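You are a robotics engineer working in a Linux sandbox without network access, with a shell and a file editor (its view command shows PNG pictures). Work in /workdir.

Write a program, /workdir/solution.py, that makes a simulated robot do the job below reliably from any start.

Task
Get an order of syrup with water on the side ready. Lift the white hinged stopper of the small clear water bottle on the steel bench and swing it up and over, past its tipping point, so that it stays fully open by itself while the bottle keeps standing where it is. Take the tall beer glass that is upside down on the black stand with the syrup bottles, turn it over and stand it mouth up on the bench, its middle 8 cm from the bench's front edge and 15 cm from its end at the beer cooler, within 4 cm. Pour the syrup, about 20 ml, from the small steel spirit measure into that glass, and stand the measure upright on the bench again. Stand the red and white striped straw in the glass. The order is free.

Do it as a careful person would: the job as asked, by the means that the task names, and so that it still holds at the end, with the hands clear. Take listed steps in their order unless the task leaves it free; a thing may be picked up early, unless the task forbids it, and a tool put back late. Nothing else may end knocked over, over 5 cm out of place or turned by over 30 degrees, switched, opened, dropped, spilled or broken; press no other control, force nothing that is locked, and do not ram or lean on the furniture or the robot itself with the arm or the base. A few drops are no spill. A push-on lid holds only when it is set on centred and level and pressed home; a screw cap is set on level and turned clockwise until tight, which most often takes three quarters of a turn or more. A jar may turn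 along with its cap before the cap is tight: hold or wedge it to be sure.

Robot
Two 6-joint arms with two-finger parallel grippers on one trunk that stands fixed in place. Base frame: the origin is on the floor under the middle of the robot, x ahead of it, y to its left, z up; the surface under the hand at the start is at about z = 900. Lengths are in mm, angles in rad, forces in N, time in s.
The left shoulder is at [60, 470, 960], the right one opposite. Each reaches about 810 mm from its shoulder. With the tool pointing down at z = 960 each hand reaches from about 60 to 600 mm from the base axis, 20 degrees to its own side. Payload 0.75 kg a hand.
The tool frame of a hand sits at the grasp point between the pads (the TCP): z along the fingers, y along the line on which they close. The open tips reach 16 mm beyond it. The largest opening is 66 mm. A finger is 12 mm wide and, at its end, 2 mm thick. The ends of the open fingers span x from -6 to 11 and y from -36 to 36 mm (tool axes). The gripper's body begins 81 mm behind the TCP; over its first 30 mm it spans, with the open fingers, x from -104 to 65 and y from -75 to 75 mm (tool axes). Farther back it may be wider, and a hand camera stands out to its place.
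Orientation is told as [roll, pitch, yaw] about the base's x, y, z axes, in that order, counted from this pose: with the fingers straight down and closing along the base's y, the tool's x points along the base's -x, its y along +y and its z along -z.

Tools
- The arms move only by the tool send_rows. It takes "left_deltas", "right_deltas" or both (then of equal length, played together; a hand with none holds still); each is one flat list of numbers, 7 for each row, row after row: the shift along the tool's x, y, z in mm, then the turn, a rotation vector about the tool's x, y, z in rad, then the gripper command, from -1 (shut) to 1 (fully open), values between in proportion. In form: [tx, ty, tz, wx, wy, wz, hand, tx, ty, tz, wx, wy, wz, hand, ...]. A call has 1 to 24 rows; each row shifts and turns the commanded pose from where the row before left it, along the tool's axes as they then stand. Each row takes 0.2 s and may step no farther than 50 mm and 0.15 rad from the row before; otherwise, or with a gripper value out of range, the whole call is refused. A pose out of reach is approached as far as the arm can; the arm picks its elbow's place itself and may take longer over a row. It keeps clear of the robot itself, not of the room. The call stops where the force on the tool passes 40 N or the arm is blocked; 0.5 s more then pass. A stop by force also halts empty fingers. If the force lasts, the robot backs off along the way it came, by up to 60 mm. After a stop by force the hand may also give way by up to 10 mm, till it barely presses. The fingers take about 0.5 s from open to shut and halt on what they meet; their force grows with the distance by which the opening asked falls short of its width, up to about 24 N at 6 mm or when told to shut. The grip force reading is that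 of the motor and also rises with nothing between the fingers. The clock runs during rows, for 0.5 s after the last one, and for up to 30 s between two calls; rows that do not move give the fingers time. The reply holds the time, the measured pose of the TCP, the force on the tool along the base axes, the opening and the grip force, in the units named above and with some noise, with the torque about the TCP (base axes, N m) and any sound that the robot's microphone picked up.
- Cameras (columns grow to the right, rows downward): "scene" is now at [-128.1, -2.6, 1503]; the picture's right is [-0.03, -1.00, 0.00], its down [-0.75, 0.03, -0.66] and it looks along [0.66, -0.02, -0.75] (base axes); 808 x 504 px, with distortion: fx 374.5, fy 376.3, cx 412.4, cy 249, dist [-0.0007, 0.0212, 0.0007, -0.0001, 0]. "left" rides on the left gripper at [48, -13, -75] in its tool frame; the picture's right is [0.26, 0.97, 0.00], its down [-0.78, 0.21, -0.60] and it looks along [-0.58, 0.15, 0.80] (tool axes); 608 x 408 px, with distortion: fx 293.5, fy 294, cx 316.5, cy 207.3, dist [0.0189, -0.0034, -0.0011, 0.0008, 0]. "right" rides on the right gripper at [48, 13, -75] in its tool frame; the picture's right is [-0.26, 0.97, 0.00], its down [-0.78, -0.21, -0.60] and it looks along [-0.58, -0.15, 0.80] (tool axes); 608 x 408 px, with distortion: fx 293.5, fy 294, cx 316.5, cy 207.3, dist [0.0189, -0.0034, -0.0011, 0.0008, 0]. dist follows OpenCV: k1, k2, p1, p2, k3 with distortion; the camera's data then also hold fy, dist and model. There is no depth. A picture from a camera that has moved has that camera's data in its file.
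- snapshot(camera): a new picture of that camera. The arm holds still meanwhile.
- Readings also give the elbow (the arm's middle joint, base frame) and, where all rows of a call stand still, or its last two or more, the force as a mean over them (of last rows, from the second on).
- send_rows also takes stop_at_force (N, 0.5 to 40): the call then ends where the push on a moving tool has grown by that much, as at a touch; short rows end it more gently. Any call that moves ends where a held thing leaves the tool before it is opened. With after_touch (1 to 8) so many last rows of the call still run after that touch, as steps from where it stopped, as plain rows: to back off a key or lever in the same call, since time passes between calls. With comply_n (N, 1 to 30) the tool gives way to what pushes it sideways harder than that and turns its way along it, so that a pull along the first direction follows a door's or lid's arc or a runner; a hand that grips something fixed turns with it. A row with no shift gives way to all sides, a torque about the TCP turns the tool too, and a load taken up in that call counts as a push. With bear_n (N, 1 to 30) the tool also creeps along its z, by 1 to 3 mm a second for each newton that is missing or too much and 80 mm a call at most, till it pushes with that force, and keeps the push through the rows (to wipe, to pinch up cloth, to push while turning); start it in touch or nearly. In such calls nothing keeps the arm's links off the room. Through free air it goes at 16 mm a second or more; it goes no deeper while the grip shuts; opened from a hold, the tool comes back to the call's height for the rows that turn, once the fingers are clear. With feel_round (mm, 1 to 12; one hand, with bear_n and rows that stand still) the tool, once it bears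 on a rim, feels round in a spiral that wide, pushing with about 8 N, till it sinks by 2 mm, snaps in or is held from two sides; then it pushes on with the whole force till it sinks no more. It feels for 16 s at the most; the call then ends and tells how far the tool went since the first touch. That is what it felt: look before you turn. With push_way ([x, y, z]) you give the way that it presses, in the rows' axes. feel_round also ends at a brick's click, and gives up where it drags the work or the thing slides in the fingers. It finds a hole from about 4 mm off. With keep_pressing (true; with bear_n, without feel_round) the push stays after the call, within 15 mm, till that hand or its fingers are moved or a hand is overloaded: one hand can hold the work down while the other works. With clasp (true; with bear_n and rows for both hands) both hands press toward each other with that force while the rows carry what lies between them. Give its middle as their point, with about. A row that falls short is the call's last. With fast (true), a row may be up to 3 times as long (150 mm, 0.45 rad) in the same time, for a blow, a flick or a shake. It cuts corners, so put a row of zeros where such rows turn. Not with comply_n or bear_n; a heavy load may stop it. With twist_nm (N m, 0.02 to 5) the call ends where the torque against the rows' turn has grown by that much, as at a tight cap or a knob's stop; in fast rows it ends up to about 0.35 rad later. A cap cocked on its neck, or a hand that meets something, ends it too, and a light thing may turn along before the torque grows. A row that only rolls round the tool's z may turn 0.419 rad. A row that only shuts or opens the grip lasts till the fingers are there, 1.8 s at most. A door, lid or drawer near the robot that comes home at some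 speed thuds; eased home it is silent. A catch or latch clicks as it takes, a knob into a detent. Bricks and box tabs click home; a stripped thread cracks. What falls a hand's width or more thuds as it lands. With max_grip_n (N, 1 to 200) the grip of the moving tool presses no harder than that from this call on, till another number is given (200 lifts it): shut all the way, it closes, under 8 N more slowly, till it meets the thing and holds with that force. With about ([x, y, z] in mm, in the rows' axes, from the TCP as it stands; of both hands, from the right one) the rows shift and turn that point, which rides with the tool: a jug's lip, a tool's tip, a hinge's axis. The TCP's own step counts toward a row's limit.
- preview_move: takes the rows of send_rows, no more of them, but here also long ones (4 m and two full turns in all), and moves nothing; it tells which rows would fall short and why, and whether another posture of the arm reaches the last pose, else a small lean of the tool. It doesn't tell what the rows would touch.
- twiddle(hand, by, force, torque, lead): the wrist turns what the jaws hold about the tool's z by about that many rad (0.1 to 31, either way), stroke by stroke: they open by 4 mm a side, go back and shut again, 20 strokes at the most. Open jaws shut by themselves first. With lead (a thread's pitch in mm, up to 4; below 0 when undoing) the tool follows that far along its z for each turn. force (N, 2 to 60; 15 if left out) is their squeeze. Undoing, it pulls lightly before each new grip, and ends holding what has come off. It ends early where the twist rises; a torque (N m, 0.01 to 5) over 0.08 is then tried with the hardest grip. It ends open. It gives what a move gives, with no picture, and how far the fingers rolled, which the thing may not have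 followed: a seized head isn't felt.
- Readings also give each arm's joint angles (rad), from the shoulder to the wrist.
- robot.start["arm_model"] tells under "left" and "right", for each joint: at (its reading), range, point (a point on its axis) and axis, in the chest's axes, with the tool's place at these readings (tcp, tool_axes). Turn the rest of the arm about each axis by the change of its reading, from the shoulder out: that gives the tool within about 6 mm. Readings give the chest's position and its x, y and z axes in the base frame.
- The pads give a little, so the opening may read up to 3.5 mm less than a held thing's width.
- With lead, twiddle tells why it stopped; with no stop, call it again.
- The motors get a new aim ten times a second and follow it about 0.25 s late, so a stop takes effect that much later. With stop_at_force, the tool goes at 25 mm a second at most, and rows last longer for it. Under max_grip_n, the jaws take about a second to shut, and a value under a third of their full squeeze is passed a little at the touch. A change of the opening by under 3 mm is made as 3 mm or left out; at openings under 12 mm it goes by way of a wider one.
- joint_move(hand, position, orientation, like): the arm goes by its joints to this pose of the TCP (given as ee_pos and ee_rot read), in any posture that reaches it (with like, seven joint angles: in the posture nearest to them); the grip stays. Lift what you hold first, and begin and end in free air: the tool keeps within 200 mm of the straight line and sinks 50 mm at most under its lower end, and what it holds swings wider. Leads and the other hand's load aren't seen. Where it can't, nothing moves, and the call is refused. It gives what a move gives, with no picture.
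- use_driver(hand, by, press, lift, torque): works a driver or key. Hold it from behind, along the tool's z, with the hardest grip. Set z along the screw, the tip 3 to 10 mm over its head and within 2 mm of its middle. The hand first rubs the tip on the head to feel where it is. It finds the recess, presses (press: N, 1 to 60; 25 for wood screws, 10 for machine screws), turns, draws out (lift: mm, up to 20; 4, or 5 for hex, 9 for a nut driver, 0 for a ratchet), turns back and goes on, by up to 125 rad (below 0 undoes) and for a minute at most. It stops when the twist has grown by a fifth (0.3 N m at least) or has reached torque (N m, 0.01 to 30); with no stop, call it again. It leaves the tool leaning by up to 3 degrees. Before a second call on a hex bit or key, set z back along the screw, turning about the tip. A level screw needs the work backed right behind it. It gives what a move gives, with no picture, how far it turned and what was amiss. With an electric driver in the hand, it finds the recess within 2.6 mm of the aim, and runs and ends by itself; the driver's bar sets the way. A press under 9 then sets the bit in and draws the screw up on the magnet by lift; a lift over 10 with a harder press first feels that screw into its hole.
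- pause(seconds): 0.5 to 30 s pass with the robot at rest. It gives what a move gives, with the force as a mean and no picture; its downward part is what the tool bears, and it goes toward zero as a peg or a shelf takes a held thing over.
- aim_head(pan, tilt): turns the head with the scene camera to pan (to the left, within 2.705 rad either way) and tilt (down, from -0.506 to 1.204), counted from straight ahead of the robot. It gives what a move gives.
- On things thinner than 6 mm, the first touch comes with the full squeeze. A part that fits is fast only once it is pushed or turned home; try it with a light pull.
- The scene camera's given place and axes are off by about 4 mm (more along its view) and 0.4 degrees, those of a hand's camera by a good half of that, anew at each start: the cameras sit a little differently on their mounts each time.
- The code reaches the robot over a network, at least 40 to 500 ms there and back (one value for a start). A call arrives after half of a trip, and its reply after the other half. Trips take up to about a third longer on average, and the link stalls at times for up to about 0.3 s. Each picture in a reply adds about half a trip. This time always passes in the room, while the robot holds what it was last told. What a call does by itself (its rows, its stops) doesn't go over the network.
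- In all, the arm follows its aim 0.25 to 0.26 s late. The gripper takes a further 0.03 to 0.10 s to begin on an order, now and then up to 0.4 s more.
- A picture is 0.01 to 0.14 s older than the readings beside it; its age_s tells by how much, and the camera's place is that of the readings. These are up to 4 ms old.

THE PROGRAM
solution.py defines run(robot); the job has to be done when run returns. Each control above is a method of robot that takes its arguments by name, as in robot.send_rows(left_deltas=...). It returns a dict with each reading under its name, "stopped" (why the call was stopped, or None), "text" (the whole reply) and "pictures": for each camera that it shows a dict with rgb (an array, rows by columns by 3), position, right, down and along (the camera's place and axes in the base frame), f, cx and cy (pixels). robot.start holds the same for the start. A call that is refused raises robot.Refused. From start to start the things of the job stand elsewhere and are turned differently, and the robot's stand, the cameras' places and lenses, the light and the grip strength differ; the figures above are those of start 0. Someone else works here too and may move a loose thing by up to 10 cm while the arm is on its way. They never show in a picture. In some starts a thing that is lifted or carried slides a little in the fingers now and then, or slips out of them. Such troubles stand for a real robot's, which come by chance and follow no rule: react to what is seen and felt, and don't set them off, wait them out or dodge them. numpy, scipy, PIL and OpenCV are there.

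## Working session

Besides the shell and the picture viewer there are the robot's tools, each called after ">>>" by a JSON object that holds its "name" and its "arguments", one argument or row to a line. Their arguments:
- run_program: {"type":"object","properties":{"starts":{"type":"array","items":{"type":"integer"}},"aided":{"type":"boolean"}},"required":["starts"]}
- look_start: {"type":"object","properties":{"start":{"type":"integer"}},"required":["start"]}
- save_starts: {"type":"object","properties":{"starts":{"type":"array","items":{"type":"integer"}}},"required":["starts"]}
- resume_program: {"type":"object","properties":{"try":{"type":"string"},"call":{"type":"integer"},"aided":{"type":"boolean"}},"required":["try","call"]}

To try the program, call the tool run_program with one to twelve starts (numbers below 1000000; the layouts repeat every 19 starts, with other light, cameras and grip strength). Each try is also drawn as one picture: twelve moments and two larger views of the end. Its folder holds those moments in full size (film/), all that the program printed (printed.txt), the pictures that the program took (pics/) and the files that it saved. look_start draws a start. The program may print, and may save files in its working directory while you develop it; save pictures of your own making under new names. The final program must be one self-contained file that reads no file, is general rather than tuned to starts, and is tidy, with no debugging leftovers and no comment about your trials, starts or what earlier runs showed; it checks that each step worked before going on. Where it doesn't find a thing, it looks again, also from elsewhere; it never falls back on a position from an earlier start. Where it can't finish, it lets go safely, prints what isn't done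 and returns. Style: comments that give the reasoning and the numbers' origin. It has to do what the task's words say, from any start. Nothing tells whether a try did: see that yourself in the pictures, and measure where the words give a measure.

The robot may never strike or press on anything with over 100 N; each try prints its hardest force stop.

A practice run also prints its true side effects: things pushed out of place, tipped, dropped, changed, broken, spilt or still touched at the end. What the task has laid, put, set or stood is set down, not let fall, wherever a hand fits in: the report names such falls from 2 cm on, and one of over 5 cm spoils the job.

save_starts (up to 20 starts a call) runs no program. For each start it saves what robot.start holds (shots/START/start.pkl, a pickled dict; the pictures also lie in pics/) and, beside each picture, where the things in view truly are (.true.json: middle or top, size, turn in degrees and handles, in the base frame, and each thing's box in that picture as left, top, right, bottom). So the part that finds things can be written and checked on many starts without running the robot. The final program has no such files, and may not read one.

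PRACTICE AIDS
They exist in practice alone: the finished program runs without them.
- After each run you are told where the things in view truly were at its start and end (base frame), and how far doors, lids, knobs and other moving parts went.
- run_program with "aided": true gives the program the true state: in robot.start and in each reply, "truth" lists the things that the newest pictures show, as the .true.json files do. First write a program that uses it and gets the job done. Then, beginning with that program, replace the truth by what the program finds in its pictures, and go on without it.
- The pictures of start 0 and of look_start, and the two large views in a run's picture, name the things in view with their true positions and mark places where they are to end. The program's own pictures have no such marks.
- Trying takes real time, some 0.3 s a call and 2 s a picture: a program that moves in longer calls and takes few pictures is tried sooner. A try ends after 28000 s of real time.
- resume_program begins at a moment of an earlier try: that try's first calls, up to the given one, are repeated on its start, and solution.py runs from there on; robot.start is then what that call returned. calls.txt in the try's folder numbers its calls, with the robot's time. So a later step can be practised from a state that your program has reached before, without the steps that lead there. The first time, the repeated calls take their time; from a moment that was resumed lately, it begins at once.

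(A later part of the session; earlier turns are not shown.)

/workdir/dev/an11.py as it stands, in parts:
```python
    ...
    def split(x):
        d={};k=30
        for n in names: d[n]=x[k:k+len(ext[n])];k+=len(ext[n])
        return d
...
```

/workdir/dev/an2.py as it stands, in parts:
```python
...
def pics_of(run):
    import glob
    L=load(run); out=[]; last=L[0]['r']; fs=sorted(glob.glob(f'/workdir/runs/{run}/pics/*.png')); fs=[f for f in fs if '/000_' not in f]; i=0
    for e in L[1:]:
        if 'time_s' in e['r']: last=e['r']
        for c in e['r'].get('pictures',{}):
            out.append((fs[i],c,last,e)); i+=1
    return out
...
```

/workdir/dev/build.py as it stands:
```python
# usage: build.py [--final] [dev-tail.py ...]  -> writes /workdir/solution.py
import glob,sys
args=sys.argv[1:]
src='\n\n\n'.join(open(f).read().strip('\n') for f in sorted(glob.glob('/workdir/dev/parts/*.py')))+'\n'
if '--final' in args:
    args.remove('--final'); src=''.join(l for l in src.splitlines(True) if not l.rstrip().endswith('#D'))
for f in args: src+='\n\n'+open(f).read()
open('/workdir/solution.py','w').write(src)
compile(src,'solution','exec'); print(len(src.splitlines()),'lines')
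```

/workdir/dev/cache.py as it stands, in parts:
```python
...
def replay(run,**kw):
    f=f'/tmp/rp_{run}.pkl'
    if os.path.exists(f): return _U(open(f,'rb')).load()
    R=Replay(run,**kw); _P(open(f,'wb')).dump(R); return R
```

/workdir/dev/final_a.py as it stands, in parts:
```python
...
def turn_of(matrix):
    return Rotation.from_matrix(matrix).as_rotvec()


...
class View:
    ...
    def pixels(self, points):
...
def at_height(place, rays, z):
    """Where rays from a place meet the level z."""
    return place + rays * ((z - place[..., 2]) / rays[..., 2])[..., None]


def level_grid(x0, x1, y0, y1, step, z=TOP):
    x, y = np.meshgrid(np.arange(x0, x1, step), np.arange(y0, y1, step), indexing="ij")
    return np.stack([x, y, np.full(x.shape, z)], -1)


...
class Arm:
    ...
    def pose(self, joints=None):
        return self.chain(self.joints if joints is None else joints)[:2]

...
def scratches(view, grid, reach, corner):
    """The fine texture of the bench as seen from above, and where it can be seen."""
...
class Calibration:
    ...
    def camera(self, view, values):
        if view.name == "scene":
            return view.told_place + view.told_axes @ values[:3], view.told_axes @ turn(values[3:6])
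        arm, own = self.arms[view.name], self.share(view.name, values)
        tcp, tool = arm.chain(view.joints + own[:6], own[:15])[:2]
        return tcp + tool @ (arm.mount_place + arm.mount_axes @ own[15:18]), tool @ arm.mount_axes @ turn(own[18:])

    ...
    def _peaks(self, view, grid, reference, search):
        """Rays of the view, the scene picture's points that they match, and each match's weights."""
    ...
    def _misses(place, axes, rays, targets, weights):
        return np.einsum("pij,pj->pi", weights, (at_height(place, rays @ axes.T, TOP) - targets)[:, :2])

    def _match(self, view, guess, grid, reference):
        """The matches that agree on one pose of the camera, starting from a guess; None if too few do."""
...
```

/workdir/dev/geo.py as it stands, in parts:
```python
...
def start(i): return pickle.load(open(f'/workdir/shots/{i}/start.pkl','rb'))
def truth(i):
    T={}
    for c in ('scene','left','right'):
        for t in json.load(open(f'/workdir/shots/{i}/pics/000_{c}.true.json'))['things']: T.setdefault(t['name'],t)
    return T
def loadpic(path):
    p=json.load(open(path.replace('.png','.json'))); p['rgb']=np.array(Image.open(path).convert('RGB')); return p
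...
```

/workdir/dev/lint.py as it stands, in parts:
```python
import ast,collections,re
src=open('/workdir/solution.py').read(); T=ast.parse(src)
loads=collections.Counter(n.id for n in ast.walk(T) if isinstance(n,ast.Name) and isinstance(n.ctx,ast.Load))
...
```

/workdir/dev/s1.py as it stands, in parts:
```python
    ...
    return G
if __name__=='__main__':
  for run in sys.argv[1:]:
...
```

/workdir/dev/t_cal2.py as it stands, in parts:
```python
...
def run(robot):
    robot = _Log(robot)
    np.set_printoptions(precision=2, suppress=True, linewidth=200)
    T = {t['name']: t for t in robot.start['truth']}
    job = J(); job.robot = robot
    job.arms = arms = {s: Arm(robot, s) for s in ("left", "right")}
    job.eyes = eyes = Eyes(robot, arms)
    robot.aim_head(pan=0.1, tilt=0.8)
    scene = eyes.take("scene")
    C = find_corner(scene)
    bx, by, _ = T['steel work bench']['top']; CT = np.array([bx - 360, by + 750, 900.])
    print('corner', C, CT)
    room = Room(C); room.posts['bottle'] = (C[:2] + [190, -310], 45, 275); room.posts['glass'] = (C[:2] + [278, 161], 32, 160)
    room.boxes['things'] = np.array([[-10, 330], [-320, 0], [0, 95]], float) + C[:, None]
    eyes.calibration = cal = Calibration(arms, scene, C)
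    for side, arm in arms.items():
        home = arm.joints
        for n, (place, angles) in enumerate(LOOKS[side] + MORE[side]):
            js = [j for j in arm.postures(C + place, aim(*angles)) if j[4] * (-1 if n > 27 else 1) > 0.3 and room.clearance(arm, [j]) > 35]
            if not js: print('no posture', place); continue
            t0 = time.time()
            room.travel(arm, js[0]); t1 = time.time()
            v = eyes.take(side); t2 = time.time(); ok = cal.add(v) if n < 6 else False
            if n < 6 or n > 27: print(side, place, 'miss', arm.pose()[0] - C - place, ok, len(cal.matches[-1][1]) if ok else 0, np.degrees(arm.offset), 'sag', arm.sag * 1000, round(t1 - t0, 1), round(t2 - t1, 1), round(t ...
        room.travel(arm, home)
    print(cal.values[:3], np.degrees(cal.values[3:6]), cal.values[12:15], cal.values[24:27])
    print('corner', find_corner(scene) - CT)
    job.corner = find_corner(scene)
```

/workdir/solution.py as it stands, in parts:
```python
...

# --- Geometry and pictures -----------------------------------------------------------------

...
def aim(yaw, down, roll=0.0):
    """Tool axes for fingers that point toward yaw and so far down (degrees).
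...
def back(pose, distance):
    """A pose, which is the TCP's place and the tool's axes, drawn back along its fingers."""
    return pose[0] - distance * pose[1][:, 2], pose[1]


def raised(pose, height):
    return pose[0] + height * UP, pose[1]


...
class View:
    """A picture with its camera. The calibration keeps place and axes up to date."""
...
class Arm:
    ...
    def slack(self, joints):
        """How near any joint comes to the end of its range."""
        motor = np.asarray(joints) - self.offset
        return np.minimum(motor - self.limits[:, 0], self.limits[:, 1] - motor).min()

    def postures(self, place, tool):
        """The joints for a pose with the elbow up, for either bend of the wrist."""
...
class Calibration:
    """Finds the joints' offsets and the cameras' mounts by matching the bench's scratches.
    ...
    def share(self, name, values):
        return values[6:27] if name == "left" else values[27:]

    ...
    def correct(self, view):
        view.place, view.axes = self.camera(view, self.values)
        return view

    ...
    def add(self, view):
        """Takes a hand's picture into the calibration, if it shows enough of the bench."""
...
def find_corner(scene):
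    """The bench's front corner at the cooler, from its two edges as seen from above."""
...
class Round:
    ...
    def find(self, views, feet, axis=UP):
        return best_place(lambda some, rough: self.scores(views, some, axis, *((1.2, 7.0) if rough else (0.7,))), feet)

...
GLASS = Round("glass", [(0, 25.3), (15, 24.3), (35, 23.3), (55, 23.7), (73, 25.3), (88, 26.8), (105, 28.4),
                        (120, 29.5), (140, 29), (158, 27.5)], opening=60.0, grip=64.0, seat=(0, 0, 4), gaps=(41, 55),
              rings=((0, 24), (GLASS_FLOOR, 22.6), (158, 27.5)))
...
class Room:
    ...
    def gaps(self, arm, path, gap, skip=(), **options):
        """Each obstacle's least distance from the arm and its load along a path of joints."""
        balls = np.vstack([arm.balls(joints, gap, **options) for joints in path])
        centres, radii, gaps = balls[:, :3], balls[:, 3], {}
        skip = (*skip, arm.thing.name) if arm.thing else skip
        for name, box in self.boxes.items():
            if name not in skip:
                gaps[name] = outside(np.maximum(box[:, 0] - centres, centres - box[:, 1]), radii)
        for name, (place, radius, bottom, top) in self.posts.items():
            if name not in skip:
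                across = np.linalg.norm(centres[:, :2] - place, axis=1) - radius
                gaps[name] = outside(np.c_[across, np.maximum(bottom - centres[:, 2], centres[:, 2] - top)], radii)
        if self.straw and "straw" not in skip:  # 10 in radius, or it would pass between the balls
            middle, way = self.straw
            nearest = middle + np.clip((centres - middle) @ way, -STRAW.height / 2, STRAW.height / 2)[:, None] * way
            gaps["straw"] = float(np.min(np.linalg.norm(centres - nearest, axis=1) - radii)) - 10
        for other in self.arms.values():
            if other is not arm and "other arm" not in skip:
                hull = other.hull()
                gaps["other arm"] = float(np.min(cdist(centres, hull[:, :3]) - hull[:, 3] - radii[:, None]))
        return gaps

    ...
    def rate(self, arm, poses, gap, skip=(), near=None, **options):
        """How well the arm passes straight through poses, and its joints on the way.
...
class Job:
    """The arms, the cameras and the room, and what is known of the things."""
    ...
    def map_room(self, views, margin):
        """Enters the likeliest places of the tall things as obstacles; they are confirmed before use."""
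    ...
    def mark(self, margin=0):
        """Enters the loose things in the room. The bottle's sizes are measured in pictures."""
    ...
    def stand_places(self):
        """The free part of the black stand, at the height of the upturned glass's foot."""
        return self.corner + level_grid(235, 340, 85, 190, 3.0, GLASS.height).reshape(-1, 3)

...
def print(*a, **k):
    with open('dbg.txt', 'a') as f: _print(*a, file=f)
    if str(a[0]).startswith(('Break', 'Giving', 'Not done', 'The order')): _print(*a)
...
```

```bash
cd /workdir/dev; cat > replay174.py <<'EOF'
import sys, glob, importlib.util, numpy as np
from geo import start, truth, loadpic
np.set_printoptions(precision=1, suppress=True, linewidth=200)
run=sys.argv[1]; n=int(run.split('start')[1])
spec=importlib.util.spec_from_file_location('sol','/workdir/solution.py'); S=importlib.util.module_from_spec(spec); spec.loader.exec_module(S)
class R:
    def snapshot(self,camera): return {'pictures':{camera:self.next}}
r=R(); r.start=start(n)
job=S.Job(r)
files=sorted(glob.glob(f'/workdir/runs/{run}/pics/*.png'))[3:]
def take(f):
    name=f.split('_')[-1][:-4]; r.next=loadpic(f)
    if name!='scene':
        arm=job.arms[name]; v=S.View(name,r.next); tool=v.told_axes@arm.mount_axes.T
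        ps=[j for j in arm.ideal.postures(v.told_place-tool@arm.mount_place,tool) if j[4]>0]
        if ps: arm.reading=ps[0]
        else: print('no posture')
    return job.eyes.take(name)
views=[take(files[0])]
job.corner=S.find_corner(views[0]); print('corner',job.corner)
job.eyes.calibration=cal=S.Calibration(job.arms,views[0],job.corner)
k=1
while 'scene' not in files[k]:
    v=take(files[k]); views.append(v); print(files[k][-14:],cal.add(v), 'scene',cal.values[:3],np.degrees(cal.values[3:6])); k+=1
job.corner=S.find_corner(views[0]); print('corner',job.corner)
for s in ('left','right'):
    o=cal.share(s,cal.values); print(s,np.degrees(o[:6]),o[6:9],np.degrees(o[9:11]),o[11:15]*100,o[15:18],np.degrees(o[18:]))
job.map_room([cal.correct(v) for v in views],0)
T=truth(n)
for k2,t in T.items(): print(k2,{a:b for a,b in t.items() if a in('middle','top','size')})
import pickle
for f in files[k:]:
    if f[-12:] in sys.argv[2:]:
        v=take(f); foot,score=S.GLASS.find([v],job.stand_places(),-S.UP); print(f[-12:],foot,foot-job.corner,score)
        job.glass=foot; job.mark()
        arm=job.left
        for yaw in range(10,66,5):
            grasp=S.GLASS.grasp(foot,-S.UP,S.aim(yaw,-4))
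            merit,path=job.room.rate(arm,[S.back(grasp,90),grasp,S.raised(grasp,25),S.raised(S.back(grasp,110),65)],S.GLASS.opening,('glass','other arm'))
            if path:
                g=job.room.gaps(arm,path,S.GLASS.opening,('glass','other arm'))
                print(yaw,round(merit,1),sorted((round(b,1),a) for a,b in g.items())[:3], round(arm.slack(path),2))
            else: print(yaw,None)
EOF
python3 replay174.py 028_start174 092_left.png 105_left.png
```

```text
corner [316. 327. 900.]
s/005_left.png True scene [ 0.59 -0.57  4.79] [ 0.17 -0.12  0.29]
s/008_left.png True scene [ 0.1  -2.13  4.79] [-0.1  -0.04  0.39]
s/011_left.png True scene [-0.24 -0.85 22.27] [ 0.05 -0.01  0.54]
s/014_left.png True scene [-1.46  0.88 23.58] [ 0.15 -0.15  0.5 ]
s/017_left.png True scene [0.21 1.81 9.87] [ 0.31 -0.23  0.45]
s/021_left.png True scene [-1.14  3.61  1.39] [ 0.36 -0.21  0.19]
/026_right.png True scene [-0.53  1.2   0.05] [ 0.29 -0.24  0.02]
/030_right.png True scene [0.28 1.25 0.01] [ 0.22 -0.26  0.13]
/033_right.png True scene [ 0.61 -1.52 -1.44] [ 0.05 -0.3   0.05]
/035_right.png True scene [ 1.03 -2.15 -2.81] [ 0.   -0.28  0.05]
/039_right.png True scene [ 1.76 -2.37 -1.93] [ 0.01 -0.35  0.02]
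corner [318. 332. 900.]
left [-0.53 -0.12 -0.08  2.22 -2.96  0.27] [ 0.35 -0.83  2.15] [ 0.43 -0.34] [ 0.78  1.12 -2.03  3.93] [ 4.07  0.99 -7.45] [ 0.22 -0.08 -0.13]
right [-0.03  0.28 -0.18 -1.47 -1.01  1.91] [-0.58  1.05 -1.06] [-0.03 -0.29] [ 0.16  0.98 -0.57  2.27] [1.97 0.27 6.42] [ 0.11 -0.   -0.02]
swing stopper {}
tall beer glass {'size': [59.0, 59.0, 158.0]}
steel work bench {'top': [670.0, -410.0, 900.0], 'size': [1460.0, 680.0]}
spirit measure {'size': [44.0, 42.0, 88.0]}
paper straw {'size': [197.0, 6.0, 6.0]}
black steel stand {'size': [480.0, 493.0, 900.0]}
water flow lever {}
faceted tumbler {'size': [83.0, 83.0, 98.0]}
chilled water tap handle {}
paper towel {}
drip tray grid {'size': [228.0, 142.0, 4.0]}
syrup bottle cap {'size': [34.0, 33.0, 27.0]}
peach syrup bottle {'size': [77.0, 77.0, 316.0]}
bar spoon {'size': [290.0, 24.0, 7.0]}
braided beer hose {}
card reader cancel key {}
092_left.png [ 602.9  507.8 1058. ] [284.9 175.8 158. ] 0.48908708205689505
10 -20.3 [(-18.3, 'cooler'), (-17.9, 'drip tray'), (14.1, 'syrup bottle')] 0.61
15 -16.9 [(-14.9, 'cooler'), (-10.7, 'drip tray'), (11.7, 'syrup bottle')] 0.64
20 -14.1 [(-14.1, 'cooler'), (-3.1, 'drip tray'), (9.6, 'syrup bottle')] 0.19
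25 -14.1 [(-14.1, 'cooler'), (4.8, 'drip tray'), (7.8, 'syrup bottle')] 0.27
30 -13.7 [(-13.7, 'cooler'), (6.4, 'syrup bottle'), (13.1, 'drip tray')] 0.35
35 -13.1 [(-13.1, 'cooler'), (5.4, 'syrup bottle'), (15.8, 'drip tray')] 0.43
40 -12.2 [(-12.2, 'cooler'), (4.9, 'syrup bottle'), (17.3, 'drip tray')] 0.5
45 -11.1 [(-11.1, 'cooler'), (4.9, 'syrup bottle'), (19.4, 'drip tray')] 0.57
50 -9.7 [(-9.7, 'cooler'), (5.3, 'syrup bottle'), (19.7, 'drip tray')] 0.64
55 -8.1 [(-8.1, 'cooler'), (4.0, 'syrup bottle'), (19.3, 'drip tray')] 0.6
60 -6.3 [(-6.3, 'cooler'), (2.8, 'syrup bottle'), (13.6, 'measure')] 0.53
65 -8.0 [(-8.0, 'measure'), (-4.2, 'cooler'), (1.9, 'syrup bottle')] 0.46
105_left.png [ 603.2  507.7 1058. ] [285.2 175.7 158. ] 0.47505014107310356
10 -20.2 [(-18.2, 'cooler'), (-17.8, 'drip tray'), (13.8, 'syrup bottle')] 0.61
15 -17.2 [(-15.2, 'cooler'), (-10.6, 'drip tray'), (11.4, 'syrup bottle')] 0.64
20 -14.0 [(-14.0, 'cooler'), (-3.0, 'drip tray'), (9.3, 'syrup bottle')] 0.19
25 -14.0 [(-14.0, 'cooler'), (4.9, 'drip tray'), (7.5, 'syrup bottle')] 0.27
30 -13.6 [(-13.6, 'cooler'), (6.1, 'syrup bottle'), (13.2, 'drip tray')] 0.35
35 -13.0 [(-13.0, 'cooler'), (5.1, 'syrup bottle'), (16.0, 'drip tray')] 0.43
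40 -12.1 [(-12.1, 'cooler'), (4.6, 'syrup bottle'), (17.5, 'drip tray')] 0.5
45 -11.0 [(-11.0, 'cooler'), (4.5, 'syrup bottle'), (19.6, 'drip tray')] 0.57
50 -9.6 [(-9.6, 'cooler'), (5.0, 'syrup bottle'), (19.9, 'drip tray')] 0.64
55 -8.0 [(-8.0, 'cooler'), (3.7, 'syrup bottle'), (19.5, 'drip tray')] 0.6
60 -6.2 [(-6.2, 'cooler'), (2.5, 'syrup bottle'), (13.3, 'measure')] 0.53
65 -8.3 [(-8.3, 'measure'), (-4.1, 'cooler'), (1.6, 'syrup bottle')] 0.46
```

```bash
cd /workdir/dev; cat >> replay174.py <<'EOF'
for f in files:
    if 'scene' in f:
        v=take(f); foot,score=S.GLASS.find([v],job.stand_places(),-S.UP); print(f[-13:],foot,foot-job.corner,round(score,2))
print(T['tall beer glass'])
EOF
python3 replay174.py 028_start174 | tail -14; python3 - <<'EOF'
import cv2,numpy as np
d='/workdir/runs/028_start174/pics/'
a=[cv2.imread(d+f) for f in ('002_scene.png','045_scene.png','086_scene.png','100_scene.png')]
cr=[cv2.resize(x[110:260,200:350],None,fx=3,fy=3,interpolation=cv2.INTER_CUBIC) for x in a]
top=np.hstack(cr)
b=cv2.imread(d+'092_left.png'); c=cv2.imread('/workdir/runs/029_start174/pics/'+sorted(f for f in __import__('os').listdir('/workdir/runs/029_start174/pics') if f.endswith('left.png'))[9])
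bot=np.hstack([b,c]); bot=cv2.resize(bot,(top.shape[1],int(bot.shape[0]*top.shape[1]/bot.shape[1])))
im=np.vstack([top,bot]); im=(255*(im/255.)**0.7).astype(np.uint8)
cv2.imwrite('/workdir/pics/a.png',im)
EOF
```

```text
bar spoon {'size': [290.0, 24.0, 7.0]}
braided beer hose {}
card reader cancel key {}
002_scene.png [ 596.9  495.  1058. ] [278.9 163.  158. ] 0.61
045_scene.png [ 594.7  494.3 1058. ] [276.7 162.3 158. ] 0.53
054_scene.png [ 597.2  493.1 1058. ] [279.2 161.1 158. ] 0.31
060_scene.png [ 596.2  493.9 1058. ] [278.2 161.9 158. ] 0.4
086_scene.png [ 590.1  490.5 1058. ] [272.1 158.5 158. ] 0.53
100_scene.png [ 592.  492. 1058.] [274. 160. 158.] 0.53
114_scene.png [ 594.7  494.3 1058. ] [276.7 162.3 158. ] 0.52
127_scene.png [ 589.7  490.5 1058. ] [271.7 158.5 158. ] 0.51
140_scene.png [ 592.3  493.1 1058. ] [274.3 161.1 158. ] 0.53
153_scene.png [ 595.3  494.2 1058. ] [277.3 162.2 158. ] 0.51
{'name': 'tall beer glass', 'centre': [588.0, 501.0, 979.0], 'size': [59.0, 59.0, 158.0], 'yaw': 75.0, 'tilt': 180, 'foot_top_z': [900.0, 1058.0], 'box': [183, 239, 227, 301]}
```

View /workdir/pics/a.png

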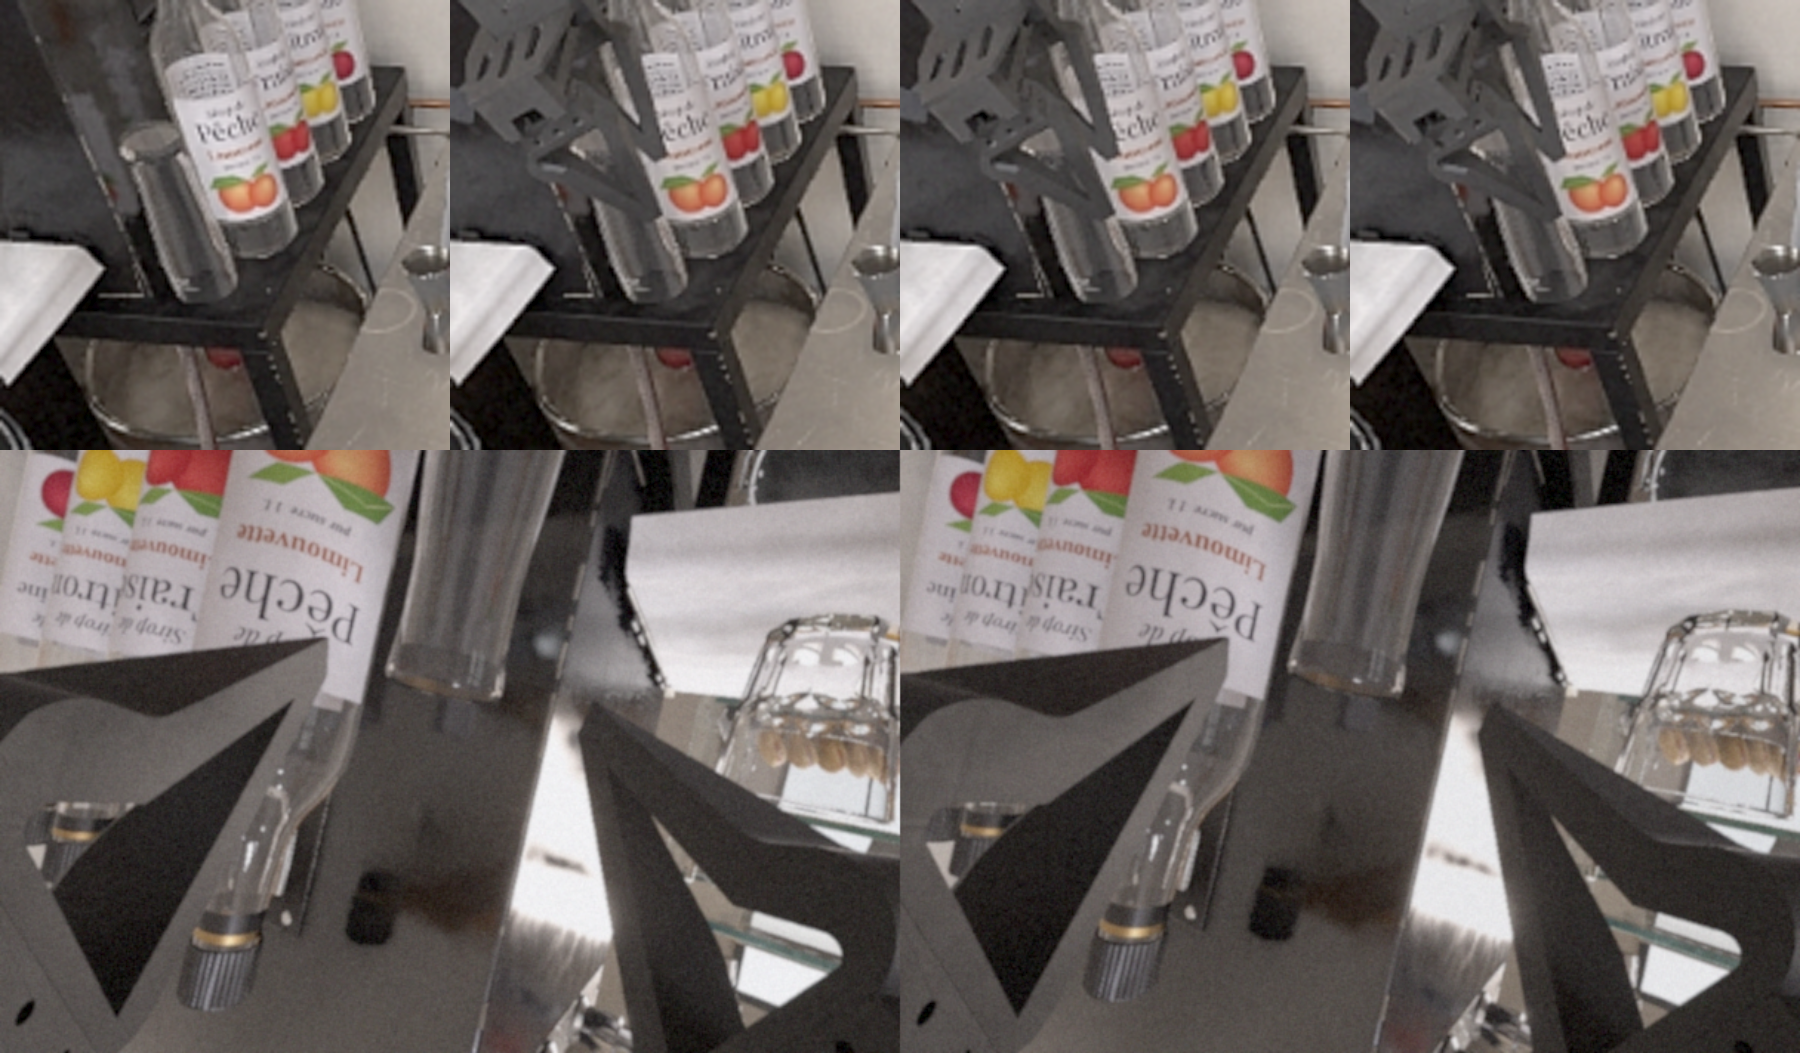

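```bash
cd /workdir/dev; cat logger.py; python3 build.py; cat > replay.py <<'EOF'
import sys, glob, importlib.util, numpy as np, os
from geo import start, truth, loadpic
np.set_printoptions(precision=1, suppress=True, linewidth=200)
def load(path='/workdir/solution.py'):
    spec=importlib.util.spec_from_file_location('sol',path); S=importlib.util.module_from_spec(spec); spec.loader.exec_module(S); return S
class R:
    def snapshot(self,camera): return {'pictures':{camera:self.next}}
class Replay:
    def __init__(s,S,run):
        s.S=S; s.n=int(run.split('start')[1]); s.r=R(); s.r.start=start(s.n); s.job=S.Job(s.r)
        s.files=sorted(glob.glob(f'/workdir/runs/{run}/pics/*.png'))[3:]
    def take(s,f):
        S,job,r=s.S,s.job,s.r
        name=f.split('_')[-1][:-4]; r.next=loadpic(f)
        if name!='scene':
            arm=job.arms[name]; v=S.View(name,r.next); tool=v.told_axes@arm.mount_axes.T
            ps=[j for j in arm.ideal.postures(v.told_place-tool@arm.mount_place,tool) if j[4]>0]
            if ps: arm.reading=ps[0]
        return job.eyes.take(name)
    def calibrate(s,skip=()):
        S,job=s.S,s.job
        s.views=[s.take(s.files[0])]
        job.corner=S.find_corner(s.views[0])
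        job.eyes.calibration=s.cal=cal=S.Calibration(job.arms,s.views[0],job.corner)
        k=1
        while 'scene' not in s.files[k]:
            v=s.take(s.files[k]); s.views.append(v); v.file=s.files[k]
            if k not in skip: cal.add(v)
            k+=1
        s.k=k; job.corner=S.find_corner(s.views[0])
    def resid(s):
        S,cal=s.S,s.cal; place,axes=cal.camera(cal.scene,cal.values); out=[]
        for view,rays,sr,w in cal.matches:
            m=cal._misses(*cal.camera(view,cal.values),rays,S.at_height(place,sr@axes.T,S.TOP),w)
            out.append((s.views.index(view),len(rays),round(float(np.median(np.linalg.norm(m,axis=1))),2)))
        return out
if __name__=='__main__':
    S=load()
    for run,skip,pic in (('028_start174',(),'092_left.png'),('028_start174',(3,),'092_left.png')):
        p=Replay(S,run); p.calibrate(skip); print(run,skip,p.job.corner,p.resid())
        for sd in ('left','right'):
            o=p.cal.share(sd,p.cal.values); print(sd,np.degrees(o[:6]),o[6:9],np.degrees(o[9:11]),o[11:15]*100,o[15:18],np.degrees(o[18:]))
        v=p.take(f'/workdir/runs/{run}/pics/{pic}'); foot,score=S.GLASS.find([v],p.job.stand_places(),-S.UP); print(foot-p.job.corner,score)
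EOF
python3 replay.py; cp final_a.py ../solution.py
```

```text
# ---- development only: logs every call, saves and loads states ----
import pickle as _pk, time, sys
np.set_printoptions(precision=2, suppress=True, linewidth=200)
_print = print
def print(*a, **k):
    with open('dbg.txt', 'a') as f: _print(*a, file=f)
    if str(a[0]).startswith(('Break', 'Giving', 'Not done', 'The order')): _print(*a)
class _Log:
    def __init__(s, robot, calls=0):
        s._r = robot; s.Refused = robot.Refused; s.start = robot.start; s.tag = ''; s.calls = calls; s.T = {}; s.last = None
        s._add('start', {}, robot.start)
    def _add(s, name, kw, r):
        e = dict(name=name, kw=kw, tag=s.tag, r={k: v for k, v in r.items() if k != 'text' or name in ('preview_move',) or r.get('stopped')})
        if 'pictures' in r:
            e['r']['pictures'] = {c: {k: v for k, v in p.items() if k != 'rgb'} for c, p in r['pictures'].items()}
        for t in r.get('truth', []): s.T[t['name']] = t
        if 'left_force' in r: s.last = r
        with open('log.pkl', 'ab') as f: _pk.dump(e, f)
    def __getattr__(s, name):
        def call(**kw):
            r = getattr(s._r, name)(**kw); s.calls += 1; s._add(name, kw, r); return r
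        return call
class _P(_pk.Pickler):
    def persistent_id(s, o):
        if isinstance(o, type) and globals().get(o.__name__) is o and o.__module__ == __name__: return o.__name__
        if isinstance(o, _Log): return 'robot'
def _save(job):
    with open('state_%d.pkl' % job.robot.calls, 'wb') as f: _P(f).dump((job, job.robot.T))
    print('saved at call', job.robot.calls)
def _load(robot, path):
    class U(_pk.Unpickler):
        def persistent_load(s, name): return robot if name == 'robot' else globals()[name]
    job, T = U(open(path, 'rb')).load(); robot.T = {**T, **robot.T}
    return job
def _resume(robot, calls, path):
    robot = _Log(robot, calls); job = _load(robot, '/workdir/runs/' + path); robot.tag = 'resumed'
    r = robot.pause(seconds=0.5)
    for arm in job.arms.values():
        arm.read(r); arm.command = arm._command_for(arm.joints)
    return job
1893 lines
      match left 56 66 429
      match left 78 80 494
      match left 24 25 236
      match left 24 25 236
      match left 24 25 236
      match left 28 31 247
      match left 46 52 266
      match left 71 74 297
      match left 85 118 478
      match right 85 89 195
      match right 74 86 363
      match right 115 125 313
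      match right 200 211 373
      match right 54 56 136
028_start174 () [318. 332. 900.] [(1, 56, 0.35), (2, 78, 0.36), (3, 28, 0.95), (4, 46, 0.46), (5, 71, 0.39), (6, 85, 0.77), (7, 85, 0.23), (8, 74, 0.27), (9, 115, 0.25), (10, 200, 0.32), (11, 54, 0.29)]
left [-0.5 -0.1 -0.1  2.2 -3.   0.3] [ 0.3 -0.8  2.1] [ 0.4 -0.3] [ 0.8  1.1 -2.   3.9] [ 4.1  1.  -7.5] [ 0.2 -0.1 -0.1]
right [-0.   0.3 -0.2 -1.5 -1.   1.9] [-0.6  1.1 -1.1] [-0.  -0.3] [ 0.2  1.  -0.6  2.3] [2.  0.3 6.4] [ 0.1 -0.  -0. ]
[284.9 175.8 158. ] 0.48908708205689505
      match left 56 66 429
      match left 78 80 494
      match left 52 55 263
      match left 68 71 272
      match left 88 120 477
      match right 87 87 193
      match right 74 88 364
      match right 118 128 308
      match right 198 211 379
      match right 53 55 136
028_start174 (3,) [318. 333. 900.] [(1, 56, 0.34), (2, 78, 0.31), (4, 52, 0.31), (5, 68, 0.32), (6, 88, 0.36), (7, 87, 0.23), (8, 74, 0.29), (9, 118, 0.24), (10, 198, 0.31), (11, 53, 0.29)]
left [-0.5 -0.1  0.1  2.2 -2.7  0.2] [ 0.3 -0.6  1.4] [-0.1  0.1] [ 0.7  0.4 -2.9  1.4] [ 2.4 -0.9 -9.4] [-0.3  0.1  0.1]
right [ 0.1  0.3 -0.2 -1.5 -1.   1.9] [-0.7  0.9 -0.8] [-0.  -0.2] [ 0.2  1.  -1.1  1.9] [2.1 0.5 6.3] [ 0.1 -0.  -0. ]
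[276.2 160.3 158. ] 0.513456170858261
```

```bash
cd /workdir/dev; ls ../shots | tr '\n' ' '; python3 build.py --final; cp ../solution.py /tmp/sol_a.py; cp final_a.py ../solution.py; python3 - <<'EOF'
import replay, numpy as np
from geo import start
S=replay.load('/tmp/sol_a.py')
np.set_printoptions(precision=3)
for n in (0,5,174):
    r=replay.R(); r.start=start(n); j=S.Job(r); print(n,j.left.mount_place,j.right.mount_place,np.degrees(S.turn_of(j.left.mount_axes)), j.left.ideal.pose(np.array([.3,.2,1.,.5,.7,.1]))[0])
EOF
ls ../runs | awk -F_ '{print $1}' | uniq -c | tr '\n' ' '
```

```text
0 1 10 11 12 13 14 15 16 17 174 18 2 3 4 5 6 7 8 9 1866 lines
0 [ 47.444 -12.494 -74.328] [ 48.229  12.383 -75.53 ] [-31.179 -23.964  72.433] [ 596.84   239.403 1301.018]
5 [ 47.766 -13.208 -73.735] [ 47.89   13.112 -75.79 ] [-31.131 -24.01   72.388] [ 596.848  239.406 1300.999]
174 [ 47.672 -12.088 -73.465] [ 47.327  12.12  -75.94 ] [-31.136 -23.976  72.475] [ 596.742  239.588 1300.942]
      1 002       1 003       1 004       1 005       1 006       2 007       1 008       1 009       1 010       3 011       1 012       1 013       1 014       1 015       3 016       4 017       1 018       8 019      10 020       1 021      12 022       1 023       4 024      12 025      12 026      12 027      12 028       1 029 
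```

>>> {"name": "save_starts", "arguments": {
  "starts": [142,143,144,145,146,147,148,149,150,151,152,153,154,155,156,157,158,159,160,161]
}}

```text
shots/142: start.pkl, pics/000_scene.true.json, pics/000_right.true.json, pics/000_left.true.json
shots/143: start.pkl, pics/000_scene.true.json, pics/000_right.true.json, pics/000_left.true.json
shots/144: start.pkl, pics/000_scene.true.json, pics/000_right.true.json, pics/000_left.true.json
shots/145: start.pkl, pics/000_scene.true.json, pics/000_right.true.json, pics/000_left.true.json
shots/146: start.pkl, pics/000_scene.true.json, pics/000_right.true.json, pics/000_left.true.json
shots/147: start.pkl, pics/000_scene.true.json, pics/000_right.true.json, pics/000_left.true.json
shots/148: start.pkl, pics/000_scene.true.json, pics/000_right.true.json, pics/000_left.true.json
shots/149: start.pkl, pics/000_scene.true.json, pics/000_right.true.json, pics/000_left.true.json
shots/150: start.pkl, pics/000_scene.true.json, pics/000_right.true.json, pics/000_left.true.json
shots/151: start.pkl, pics/000_scene.true.json, pics/000_right.true.json, pics/000_left.true.json
shots/152: start.pkl, pics/000_scene.true.json, pics/000_right.true.json, pics/000_left.true.json
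shots/153: start.pkl, pics/000_scene.true.json, pics/000_right.true.json, pics/000_left.true.json
shots/154: start.pkl, pics/000_scene.true.json, pics/000_right.true.json, pics/000_left.true.json
shots/155: start.pkl, pics/000_scene.true.json, pics/000_right.true.json, pics/000_left.true.json
shots/156: start.pkl, pics/000_scene.true.json, pics/000_right.true.json, pics/000_left.true.json
shots/157: start.pkl, pics/000_scene.true.json, pics/000_right.true.json, pics/000_left.true.json
shots/158: start.pkl, pics/000_scene.true.json, pics/000_right.true.json, pics/000_left.true.json
shots/159: start.pkl, pics/000_scene.true.json, pics/000_right.true.json, pics/000_left.true.json
shots/160: start.pkl, pics/000_scene.true.json, pics/000_right.true.json, pics/000_left.true.json
shots/161: start.pkl, pics/000_scene.true.json, pics/000_right.true.json, pics/000_left.true.json
```

>>> {"name": "save_starts", "arguments": {
  "starts": [162,163,164,165,166,167,168,169,170,171,172,173,175,176,177]
}}

```text
shots/162: start.pkl, pics/000_scene.true.json, pics/000_right.true.json, pics/000_left.true.json
shots/163: start.pkl, pics/000_scene.true.json, pics/000_right.true.json, pics/000_left.true.json
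shots/164: start.pkl, pics/000_scene.true.json, pics/000_right.true.json, pics/000_left.true.json
shots/165: start.pkl, pics/000_scene.true.json, pics/000_right.true.json, pics/000_left.true.json
shots/166: start.pkl, pics/000_scene.true.json, pics/000_right.true.json, pics/000_left.true.json
shots/167: start.pkl, pics/000_scene.true.json, pics/000_right.true.json, pics/000_left.true.json
shots/168: start.pkl, pics/000_scene.true.json, pics/000_right.true.json, pics/000_left.true.json
shots/169: start.pkl, pics/000_scene.true.json, pics/000_right.true.json, pics/000_left.true.json
shots/170: start.pkl, pics/000_scene.true.json, pics/000_right.true.json, pics/000_left.true.json
shots/171: start.pkl, pics/000_scene.true.json, pics/000_right.true.json, pics/000_left.true.json
shots/172: start.pkl, pics/000_scene.true.json, pics/000_right.true.json, pics/000_left.true.json
shots/173: start.pkl, pics/000_scene.true.json, pics/000_right.true.json, pics/000_left.true.json
shots/175: start.pkl, pics/000_scene.true.json, pics/000_right.true.json, pics/000_left.true.json
shots/176: start.pkl, pics/000_scene.true.json, pics/000_right.true.json, pics/000_left.true.json
shots/177: start.pkl, pics/000_scene.true.json, pics/000_right.true.json, pics/000_left.true.json
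```

```bash
cd /workdir; ls runs | grep -E '^02[0-5]' | tr '\n' ' '
```

```text
020_start0 020_start100 020_start107 020_start108 020_start109 020_start110 020_start111 020_start112 020_start113 020_start114 021_start114 022_start114 022_start115 022_start116 022_start117 022_start118 022_start119 022_start120 022_start121 022_start122 022_start123 022_start124 022_start125 023_start117 024_start119 024_start121 024_start133 024_start141 025_start126 025_start127 025_start128 025_start129 025_start130 025_start131 025_start132 025_start134 025_start135 025_start136 025_start137 025_start138 
```

```bash
cd /workdir/dev; cat > cal_all.py <<'EOF'
import sys, glob, os, replay, numpy as np, time
S=replay.load(sys.argv[1])
runs=sorted(os.path.basename(p) for g in sys.argv[3:] for p in glob.glob(f'/workdir/runs/{g}*'))
k=int(sys.argv[2])
for run in runs[k::2]:
    t=time.time()
    p=replay.Replay(S,run); p.calibrate()
    t=time.time()-t
    # first look at the glass: first left picture that isn't part of an inspection triple
    fs=p.files[p.k:]; pic=None
    for i,f in enumerate(fs):
        if f.endswith('left.png') and 'scene' not in fs[i-1]:
            v=p.take(f); foot,score=S.GLASS.find([v],p.job.stand_places(),-S.UP)
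            if score>0.38: pic=f; break
    sc=S.GLASS.find(p.views[:1],p.job.stand_places(),-S.UP)[0]
    print(run,'%.0fs'%t,'hand',(foot-p.job.corner)[:2],'scene',(sc-p.job.corner)[:2],' '.join('%d:%d/%.2f'%r for r in p.resid()),flush=True)
EOF
export OMP_NUM_THREADS=1 OPENBLAS_NUM_THREADS=1; (python3 cal_all.py /tmp/sol_a.py 0 026 027 028 > /tmp/c0.txt &) ; python3 cal_all.py /tmp/sol_a.py 1 026 027 028 > /tmp/c1.txt; sleep 20; sort /tmp/c0.txt /tmp/c1.txt
```

```text
026_start142 10s hand [272.1 159.2] scene [276.3 163.8] 1:122/0.47 2:113/0.40 3:39/0.24 4:133/0.25 5:92/0.28 6:232/0.35 7:97/0.23 8:70/0.26 9:136/0.22 10:250/0.25 11:61/0.25
026_start143 10s hand [270.6 161.8] scene [270.3 161.9] 1:103/0.35 2:107/0.29 3:40/0.27 4:129/0.29 5:71/0.24 6:212/0.33 7:60/0.27 8:42/0.27 9:89/0.25 10:144/0.33 11:34/0.24
026_start144 10s hand [273.2 162.2] scene [274.4 163. ] 1:123/0.28 2:113/0.24 3:70/0.23 4:157/0.31 5:82/0.25 6:245/0.32 7:91/0.25 8:78/0.27 9:112/0.23 10:228/0.24 11:51/0.25
026_start145 14s hand [276.3 159.3] scene [278.8 162.2] 1:88/0.29 2:89/0.28 3:45/0.23 4:98/0.31 5:74/0.24 6:176/0.35 7:79/0.22 9:90/0.27 10:245/0.27 11:61/0.26
026_start146 14s hand [277.  158.1] scene [278.9 160. ] 1:61/0.32 2:75/0.34 3:43/0.41 4:41/0.28 5:63/0.31 6:110/0.37 7:49/0.21 9:96/0.28 10:173/0.29 11:40/0.26
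026_start147 10s hand [269.5 162.6] scene [268.7 162.2] 1:129/0.29 2:131/0.25 3:61/0.24 4:140/0.28 5:88/0.23 6:246/0.28 7:92/0.23 8:72/0.33 9:127/0.25 10:216/0.25 11:67/0.23
026_start148 9s hand [277.4 161.2] scene [277.7 163. ] 1:74/0.37 2:79/0.24 3:44/0.27 4:101/0.25 5:71/0.33 6:158/0.32 7:71/0.23 8:63/0.30 9:96/0.27 10:173/0.26 11:29/0.20
026_start149 9s hand [275.9 162.3] scene [276.6 162.6] 1:150/0.27 2:156/0.25 3:76/0.22 4:136/0.27 5:86/0.27 6:255/0.30 7:97/0.25 8:79/0.29 9:127/0.24 10:199/0.26 11:64/0.23
026_start150 11s hand [277.7 161.8] scene [275.5 161.1] 1:79/0.28 2:86/0.26 4:75/0.27 5:61/0.29 6:144/0.33 7:72/0.28 8:60/0.33 9:97/0.27 10:186/0.31 11:31/0.21
026_start151 9s hand [273.2 163.3] scene [273.7 163.8] 1:113/0.25 2:98/0.22 3:54/0.29 4:114/0.29 5:80/0.22 6:195/0.30 7:88/0.27 8:65/0.26 9:123/0.22 10:246/0.28 11:55/0.32
026_start152 11s hand [277.7 160.3] scene [277.7 162.6] 1:138/0.93 2:131/0.34 3:83/0.34 4:135/0.31 5:99/0.33 6:268/0.37 7:106/0.21 8:83/0.25 9:127/0.22 10:205/0.26 11:67/0.22
026_start153 10s hand [274.8 161.2] scene [274.8 161.9] 1:94/0.32 2:117/0.29 3:53/0.25 4:98/0.28 5:78/0.24 6:192/0.27 7:65/0.24 8:48/0.30 9:106/0.29 10:192/0.26 11:49/0.27
027_start154 10s hand [275.1 160.7] scene [276.6 163.4] 1:144/0.30 2:141/0.22 3:85/0.20 4:163/0.25 5:81/0.25 6:278/0.25 7:97/0.26 8:64/0.27 9:120/0.21 10:194/0.26 11:45/0.24
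027_start155 9s hand [277. 160.] scene [275.1 159.6] 1:113/0.27 2:125/0.29 3:62/0.24 4:126/0.26 5:85/0.26 6:244/0.29 7:89/0.23 8:75/0.24 9:112/0.23 10:231/0.31 11:66/0.27
027_start156 9s hand [274.  158.5] scene [275.9 161.9] 1:94/0.30 2:93/0.27 3:43/0.28 4:112/0.29 5:75/0.25 6:211/0.36 7:79/0.28 8:60/0.34 9:93/0.28 10:199/0.30 11:36/0.28
027_start157 9s hand [273.6 162.6] scene [274.4 162.3] 1:83/0.31 2:89/0.27 3:40/0.29 4:101/0.33 5:90/0.26 6:210/0.33 7:96/0.20 8:49/0.29 9:122/0.30 10:226/0.25 11:43/0.23
027_start158 11s hand [274.7 160.3] scene [275.9 161.9] 1:56/0.69 2:95/0.35 3:68/0.29 4:141/0.37 5:77/0.34 6:238/0.49 7:81/0.30 8:49/0.30 9:105/0.28 10:166/0.28 11:34/0.27
027_start159 9s hand [270.2 161.8] scene [271.4 163.8] 1:106/0.27 2:97/0.25 3:49/0.25 4:119/0.28 5:77/0.21 6:217/0.28 7:57/0.28 8:44/0.28 9:86/0.28 10:176/0.30 11:21/0.24
027_start160 12s hand [265.4 161.9] scene [268.3 165.2] 1:134/0.37 2:140/0.28 3:58/0.25 4:136/0.23 5:81/0.19 6:249/0.24 7:125/0.29 8:66/0.28 9:144/0.24 10:232/0.26 11:57/0.20
027_start161 11s hand [271.  158.9] scene [274. 163.] 1:91/0.46 2:72/0.35 3:27/0.23 4:57/0.21 5:78/0.34 6:133/0.35 7:101/0.21 8:70/0.27 9:124/0.25 10:227/0.21 11:54/0.18
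027_start162 12s hand [268.8 161.2] scene [271. 163.] 1:137/0.33 2:128/0.27 3:75/0.24 4:152/0.28 5:76/0.25 6:243/0.34 7:102/0.25 8:59/0.30 9:125/0.25 10:211/0.25 11:60/0.28
027_start163 11s hand [273.2 161.8] scene [275.1 164.1] 1:112/0.30 2:96/0.25 3:46/0.28 4:123/0.30 5:80/0.26 6:187/0.29 7:81/0.21 8:67/0.31 9:111/0.27 10:238/0.29 11:45/0.23
027_start164 11s hand [276.2 160.3] scene [277. 163.] 1:74/0.29 2:79/0.25 3:42/0.22 4:83/0.24 5:77/0.20 6:143/0.30 7:106/0.21 8:67/0.26 9:136/0.25 10:224/0.21 11:65/0.21
027_start165 11s hand [276.6 158.8] scene [278.9 161.9] 1:140/0.39 2:130/0.30 3:81/0.32 4:153/0.30 5:90/0.28 6:272/0.31 7:98/0.25 8:52/0.28 9:109/0.24 10:233/0.29 11:54/0.25
028_start166 11s hand [270.6 161.8] scene [271.7 162.6] 1:152/0.30 2:164/0.28 3:79/0.24 4:148/0.24 5:92/0.19 6:249/0.27 7:79/0.23 8:72/0.28 9:108/0.24 10:166/0.29 11:44/0.19
028_start167 10s hand [275.5 158.5] scene [278.5 164.1] 1:137/0.56 2:158/0.35 3:90/0.21 4:143/0.21 5:86/0.27 6:264/0.30 7:114/0.21 8:72/0.22 9:135/0.20 10:214/0.22 11:73/0.25
028_start168 10s hand [275.9 162.7] scene [274.  161.9] 1:106/0.28 2:113/0.30 3:53/0.26 4:100/0.23 5:76/0.26 6:193/0.30 7:92/0.23 8:59/0.30 9:123/0.28 10:228/0.25 11:72/0.28
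028_start169 9s hand [274.7 160.3] scene [275.5 162.6] 1:84/0.30 2:89/0.29 3:38/0.22 4:81/0.25 5:69/0.26 6:164/0.33 7:98/0.23 8:85/0.24 9:121/0.22 10:209/0.29 11:54/0.24
028_start170 10s hand [271.  160.4] scene [272.9 163. ] 1:129/0.33 2:119/0.22 3:63/0.23 4:122/0.26 5:93/0.26 6:220/0.30 7:104/0.22 8:78/0.22 9:135/0.29 10:232/0.26 11:68/0.23
028_start171 19s hand [279.2 158.8] scene [280.4 163. ] 2:50/0.25 4:45/0.28 5:65/0.28 6:103/0.44 7:42/0.27 8:42/0.27 9:71/0.25 10:148/0.36 11:36/0.31
028_start172 10s hand [275.5 161.5] scene [274.4 161.5] 1:115/0.34 2:126/0.28 3:67/0.26 4:140/0.29 5:80/0.26 6:237/0.28 7:81/0.22 8:56/0.27 9:114/0.31 10:200/0.29 11:58/0.22
028_start173 10s hand [275.1 159.6] scene [277.  162.6] 1:132/0.29 2:128/0.25 3:79/0.26 4:147/0.30 5:75/0.28 6:245/0.29 7:123/0.22 8:82/0.26 9:136/0.27 10:230/0.23 11:58/0.24
028_start174 11s hand [285.3 176.2] scene [279.6 163. ] 1:56/0.34 2:77/0.36 3:28/0.94 4:45/0.46 5:71/0.39 6:83/0.74 7:85/0.23 8:74/0.27 9:115/0.25 10:200/0.33 11:53/0.29
028_start175 9s hand [276.2 160.3] scene [277.  161.9] 1:124/0.23 2:125/0.27 3:70/0.22 4:161/0.26 5:84/0.24 6:254/0.27 7:102/0.19 8:83/0.26 9:120/0.23 10:199/0.28 11:50/0.19
028_start176 10s hand [274.4 161.9] scene [275.5 163. ] 1:127/0.23 2:124/0.23 3:53/0.19 4:132/0.27 5:94/0.23 6:256/0.30 7:125/0.22 8:64/0.27 9:129/0.21 10:250/0.24 11:60/0.18
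028_start177 11s hand [273.6 159.6] scene [275.9 163. ] 1:85/0.73 2:81/0.30 3:56/0.23 4:85/0.34 5:85/0.35 6:173/0.45 7:122/0.27 8:86/0.27 9:141/0.23 10:230/0.30 11:36/0.34
```

```bash
cd /workdir/dev; cat > t.py <<'EOF'
import replay, numpy as np, cv2
S=replay.load('/tmp/sol_a.py')
p=replay.Replay(S,'028_start174'); p.calibrate()
m3=p.cal.matches[2]
q=replay.Replay(S,'028_start174'); q.calibrate((3,))
cal=q.cal; place,axes=cal.camera(cal.scene,cal.values)
view,rays,sr,w=m3
cp,ca=cal.camera(view,cal.values)
t=S.at_height(place,sr@axes.T,S.TOP); h=S.at_height(cp,rays@ca.T,S.TOP)
print(np.c_[t[:,:2]-q.job.corner[:2],(h-t)[:,:2]])
v=cal.correct(q.views[3]); x,y=cal.corner[:2]
grid=S.level_grid(x-80,x+560,y-1150,y+80,S.CELL)
ref=S.scratches(cal.scene,grid,1300,cal.corner)[0]
mm=cal._match(v,(v.place,v.axes),grid,ref); print(None if mm is None else len(mm[1]))
r,tg,ww,n=cal._peaks(v,grid,ref,3); print(len(r),n)
im=v.rgb.copy()
for a in v.pixels(h): cv2.circle(im,tuple(int(k) for k in a),3,(255,0,0),-1)
for a in v.pixels(tg): cv2.circle(im,tuple(int(k) for k in a),5,(0,255,0),1)
cv2.imwrite('/workdir/pics/a.png',cv2.resize(im,None,fx=2,fy=2)[...,::-1])
EOF
python3 t.py
```

```text
[[  45.5 -379.5   -5.7   -8.8]
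 [  45.3 -356.1   -4.8   -5.8]
 [  71.7 -403.    -7.6  -11.8]
 [  69.8 -380.2   -5.    -8. ]
 [  69.6 -356.6   -4.2   -5.2]
 [  94.1 -380.5   -4.5   -7.6]
 [  93.9 -357.3   -3.8   -4.4]
 [  91.5 -309.    -0.4   -0.7]
 [  90.4 -284.6    1.3    0.6]
 [ 118.2 -403.7   -4.1  -10.8]
 [ 118.  -380.7   -3.6   -7.2]
 [ 115.3 -309.     0.4   -0.7]
 [ 114.9 -284.6    1.1    0.5]
 [ 143.1 -404.3   -4.2   -9.9]
 [ 142.6 -381.2   -3.5   -6.6]
 [ 140.7 -284.4   -0.4    0.3]
 [ 140.7 -260.    -0.1    1.2]
 [ 166.5 -282.5   -2.    -1.7]
 [ 164.6 -259.1    0.1    0.2]
 [ 191.  -306.4   -2.5   -3.3]
 [ 188.7 -234.5    0.     0.6]
 [ 213.  -234.3   -0.4    0.3]
 [ 212.4 -209.5    0.2    0.2]
 [ 235.5 -234.3    0.8    0.1]
 [ 235.5 -209.9    0.7    0.5]
 [ 260.6 -234.8   -0.6    0.5]
 [ 259.3 -210.6    0.5    1.1]
 [ 285.  -234.9   -1.4    0.4]]
None
26 236
```

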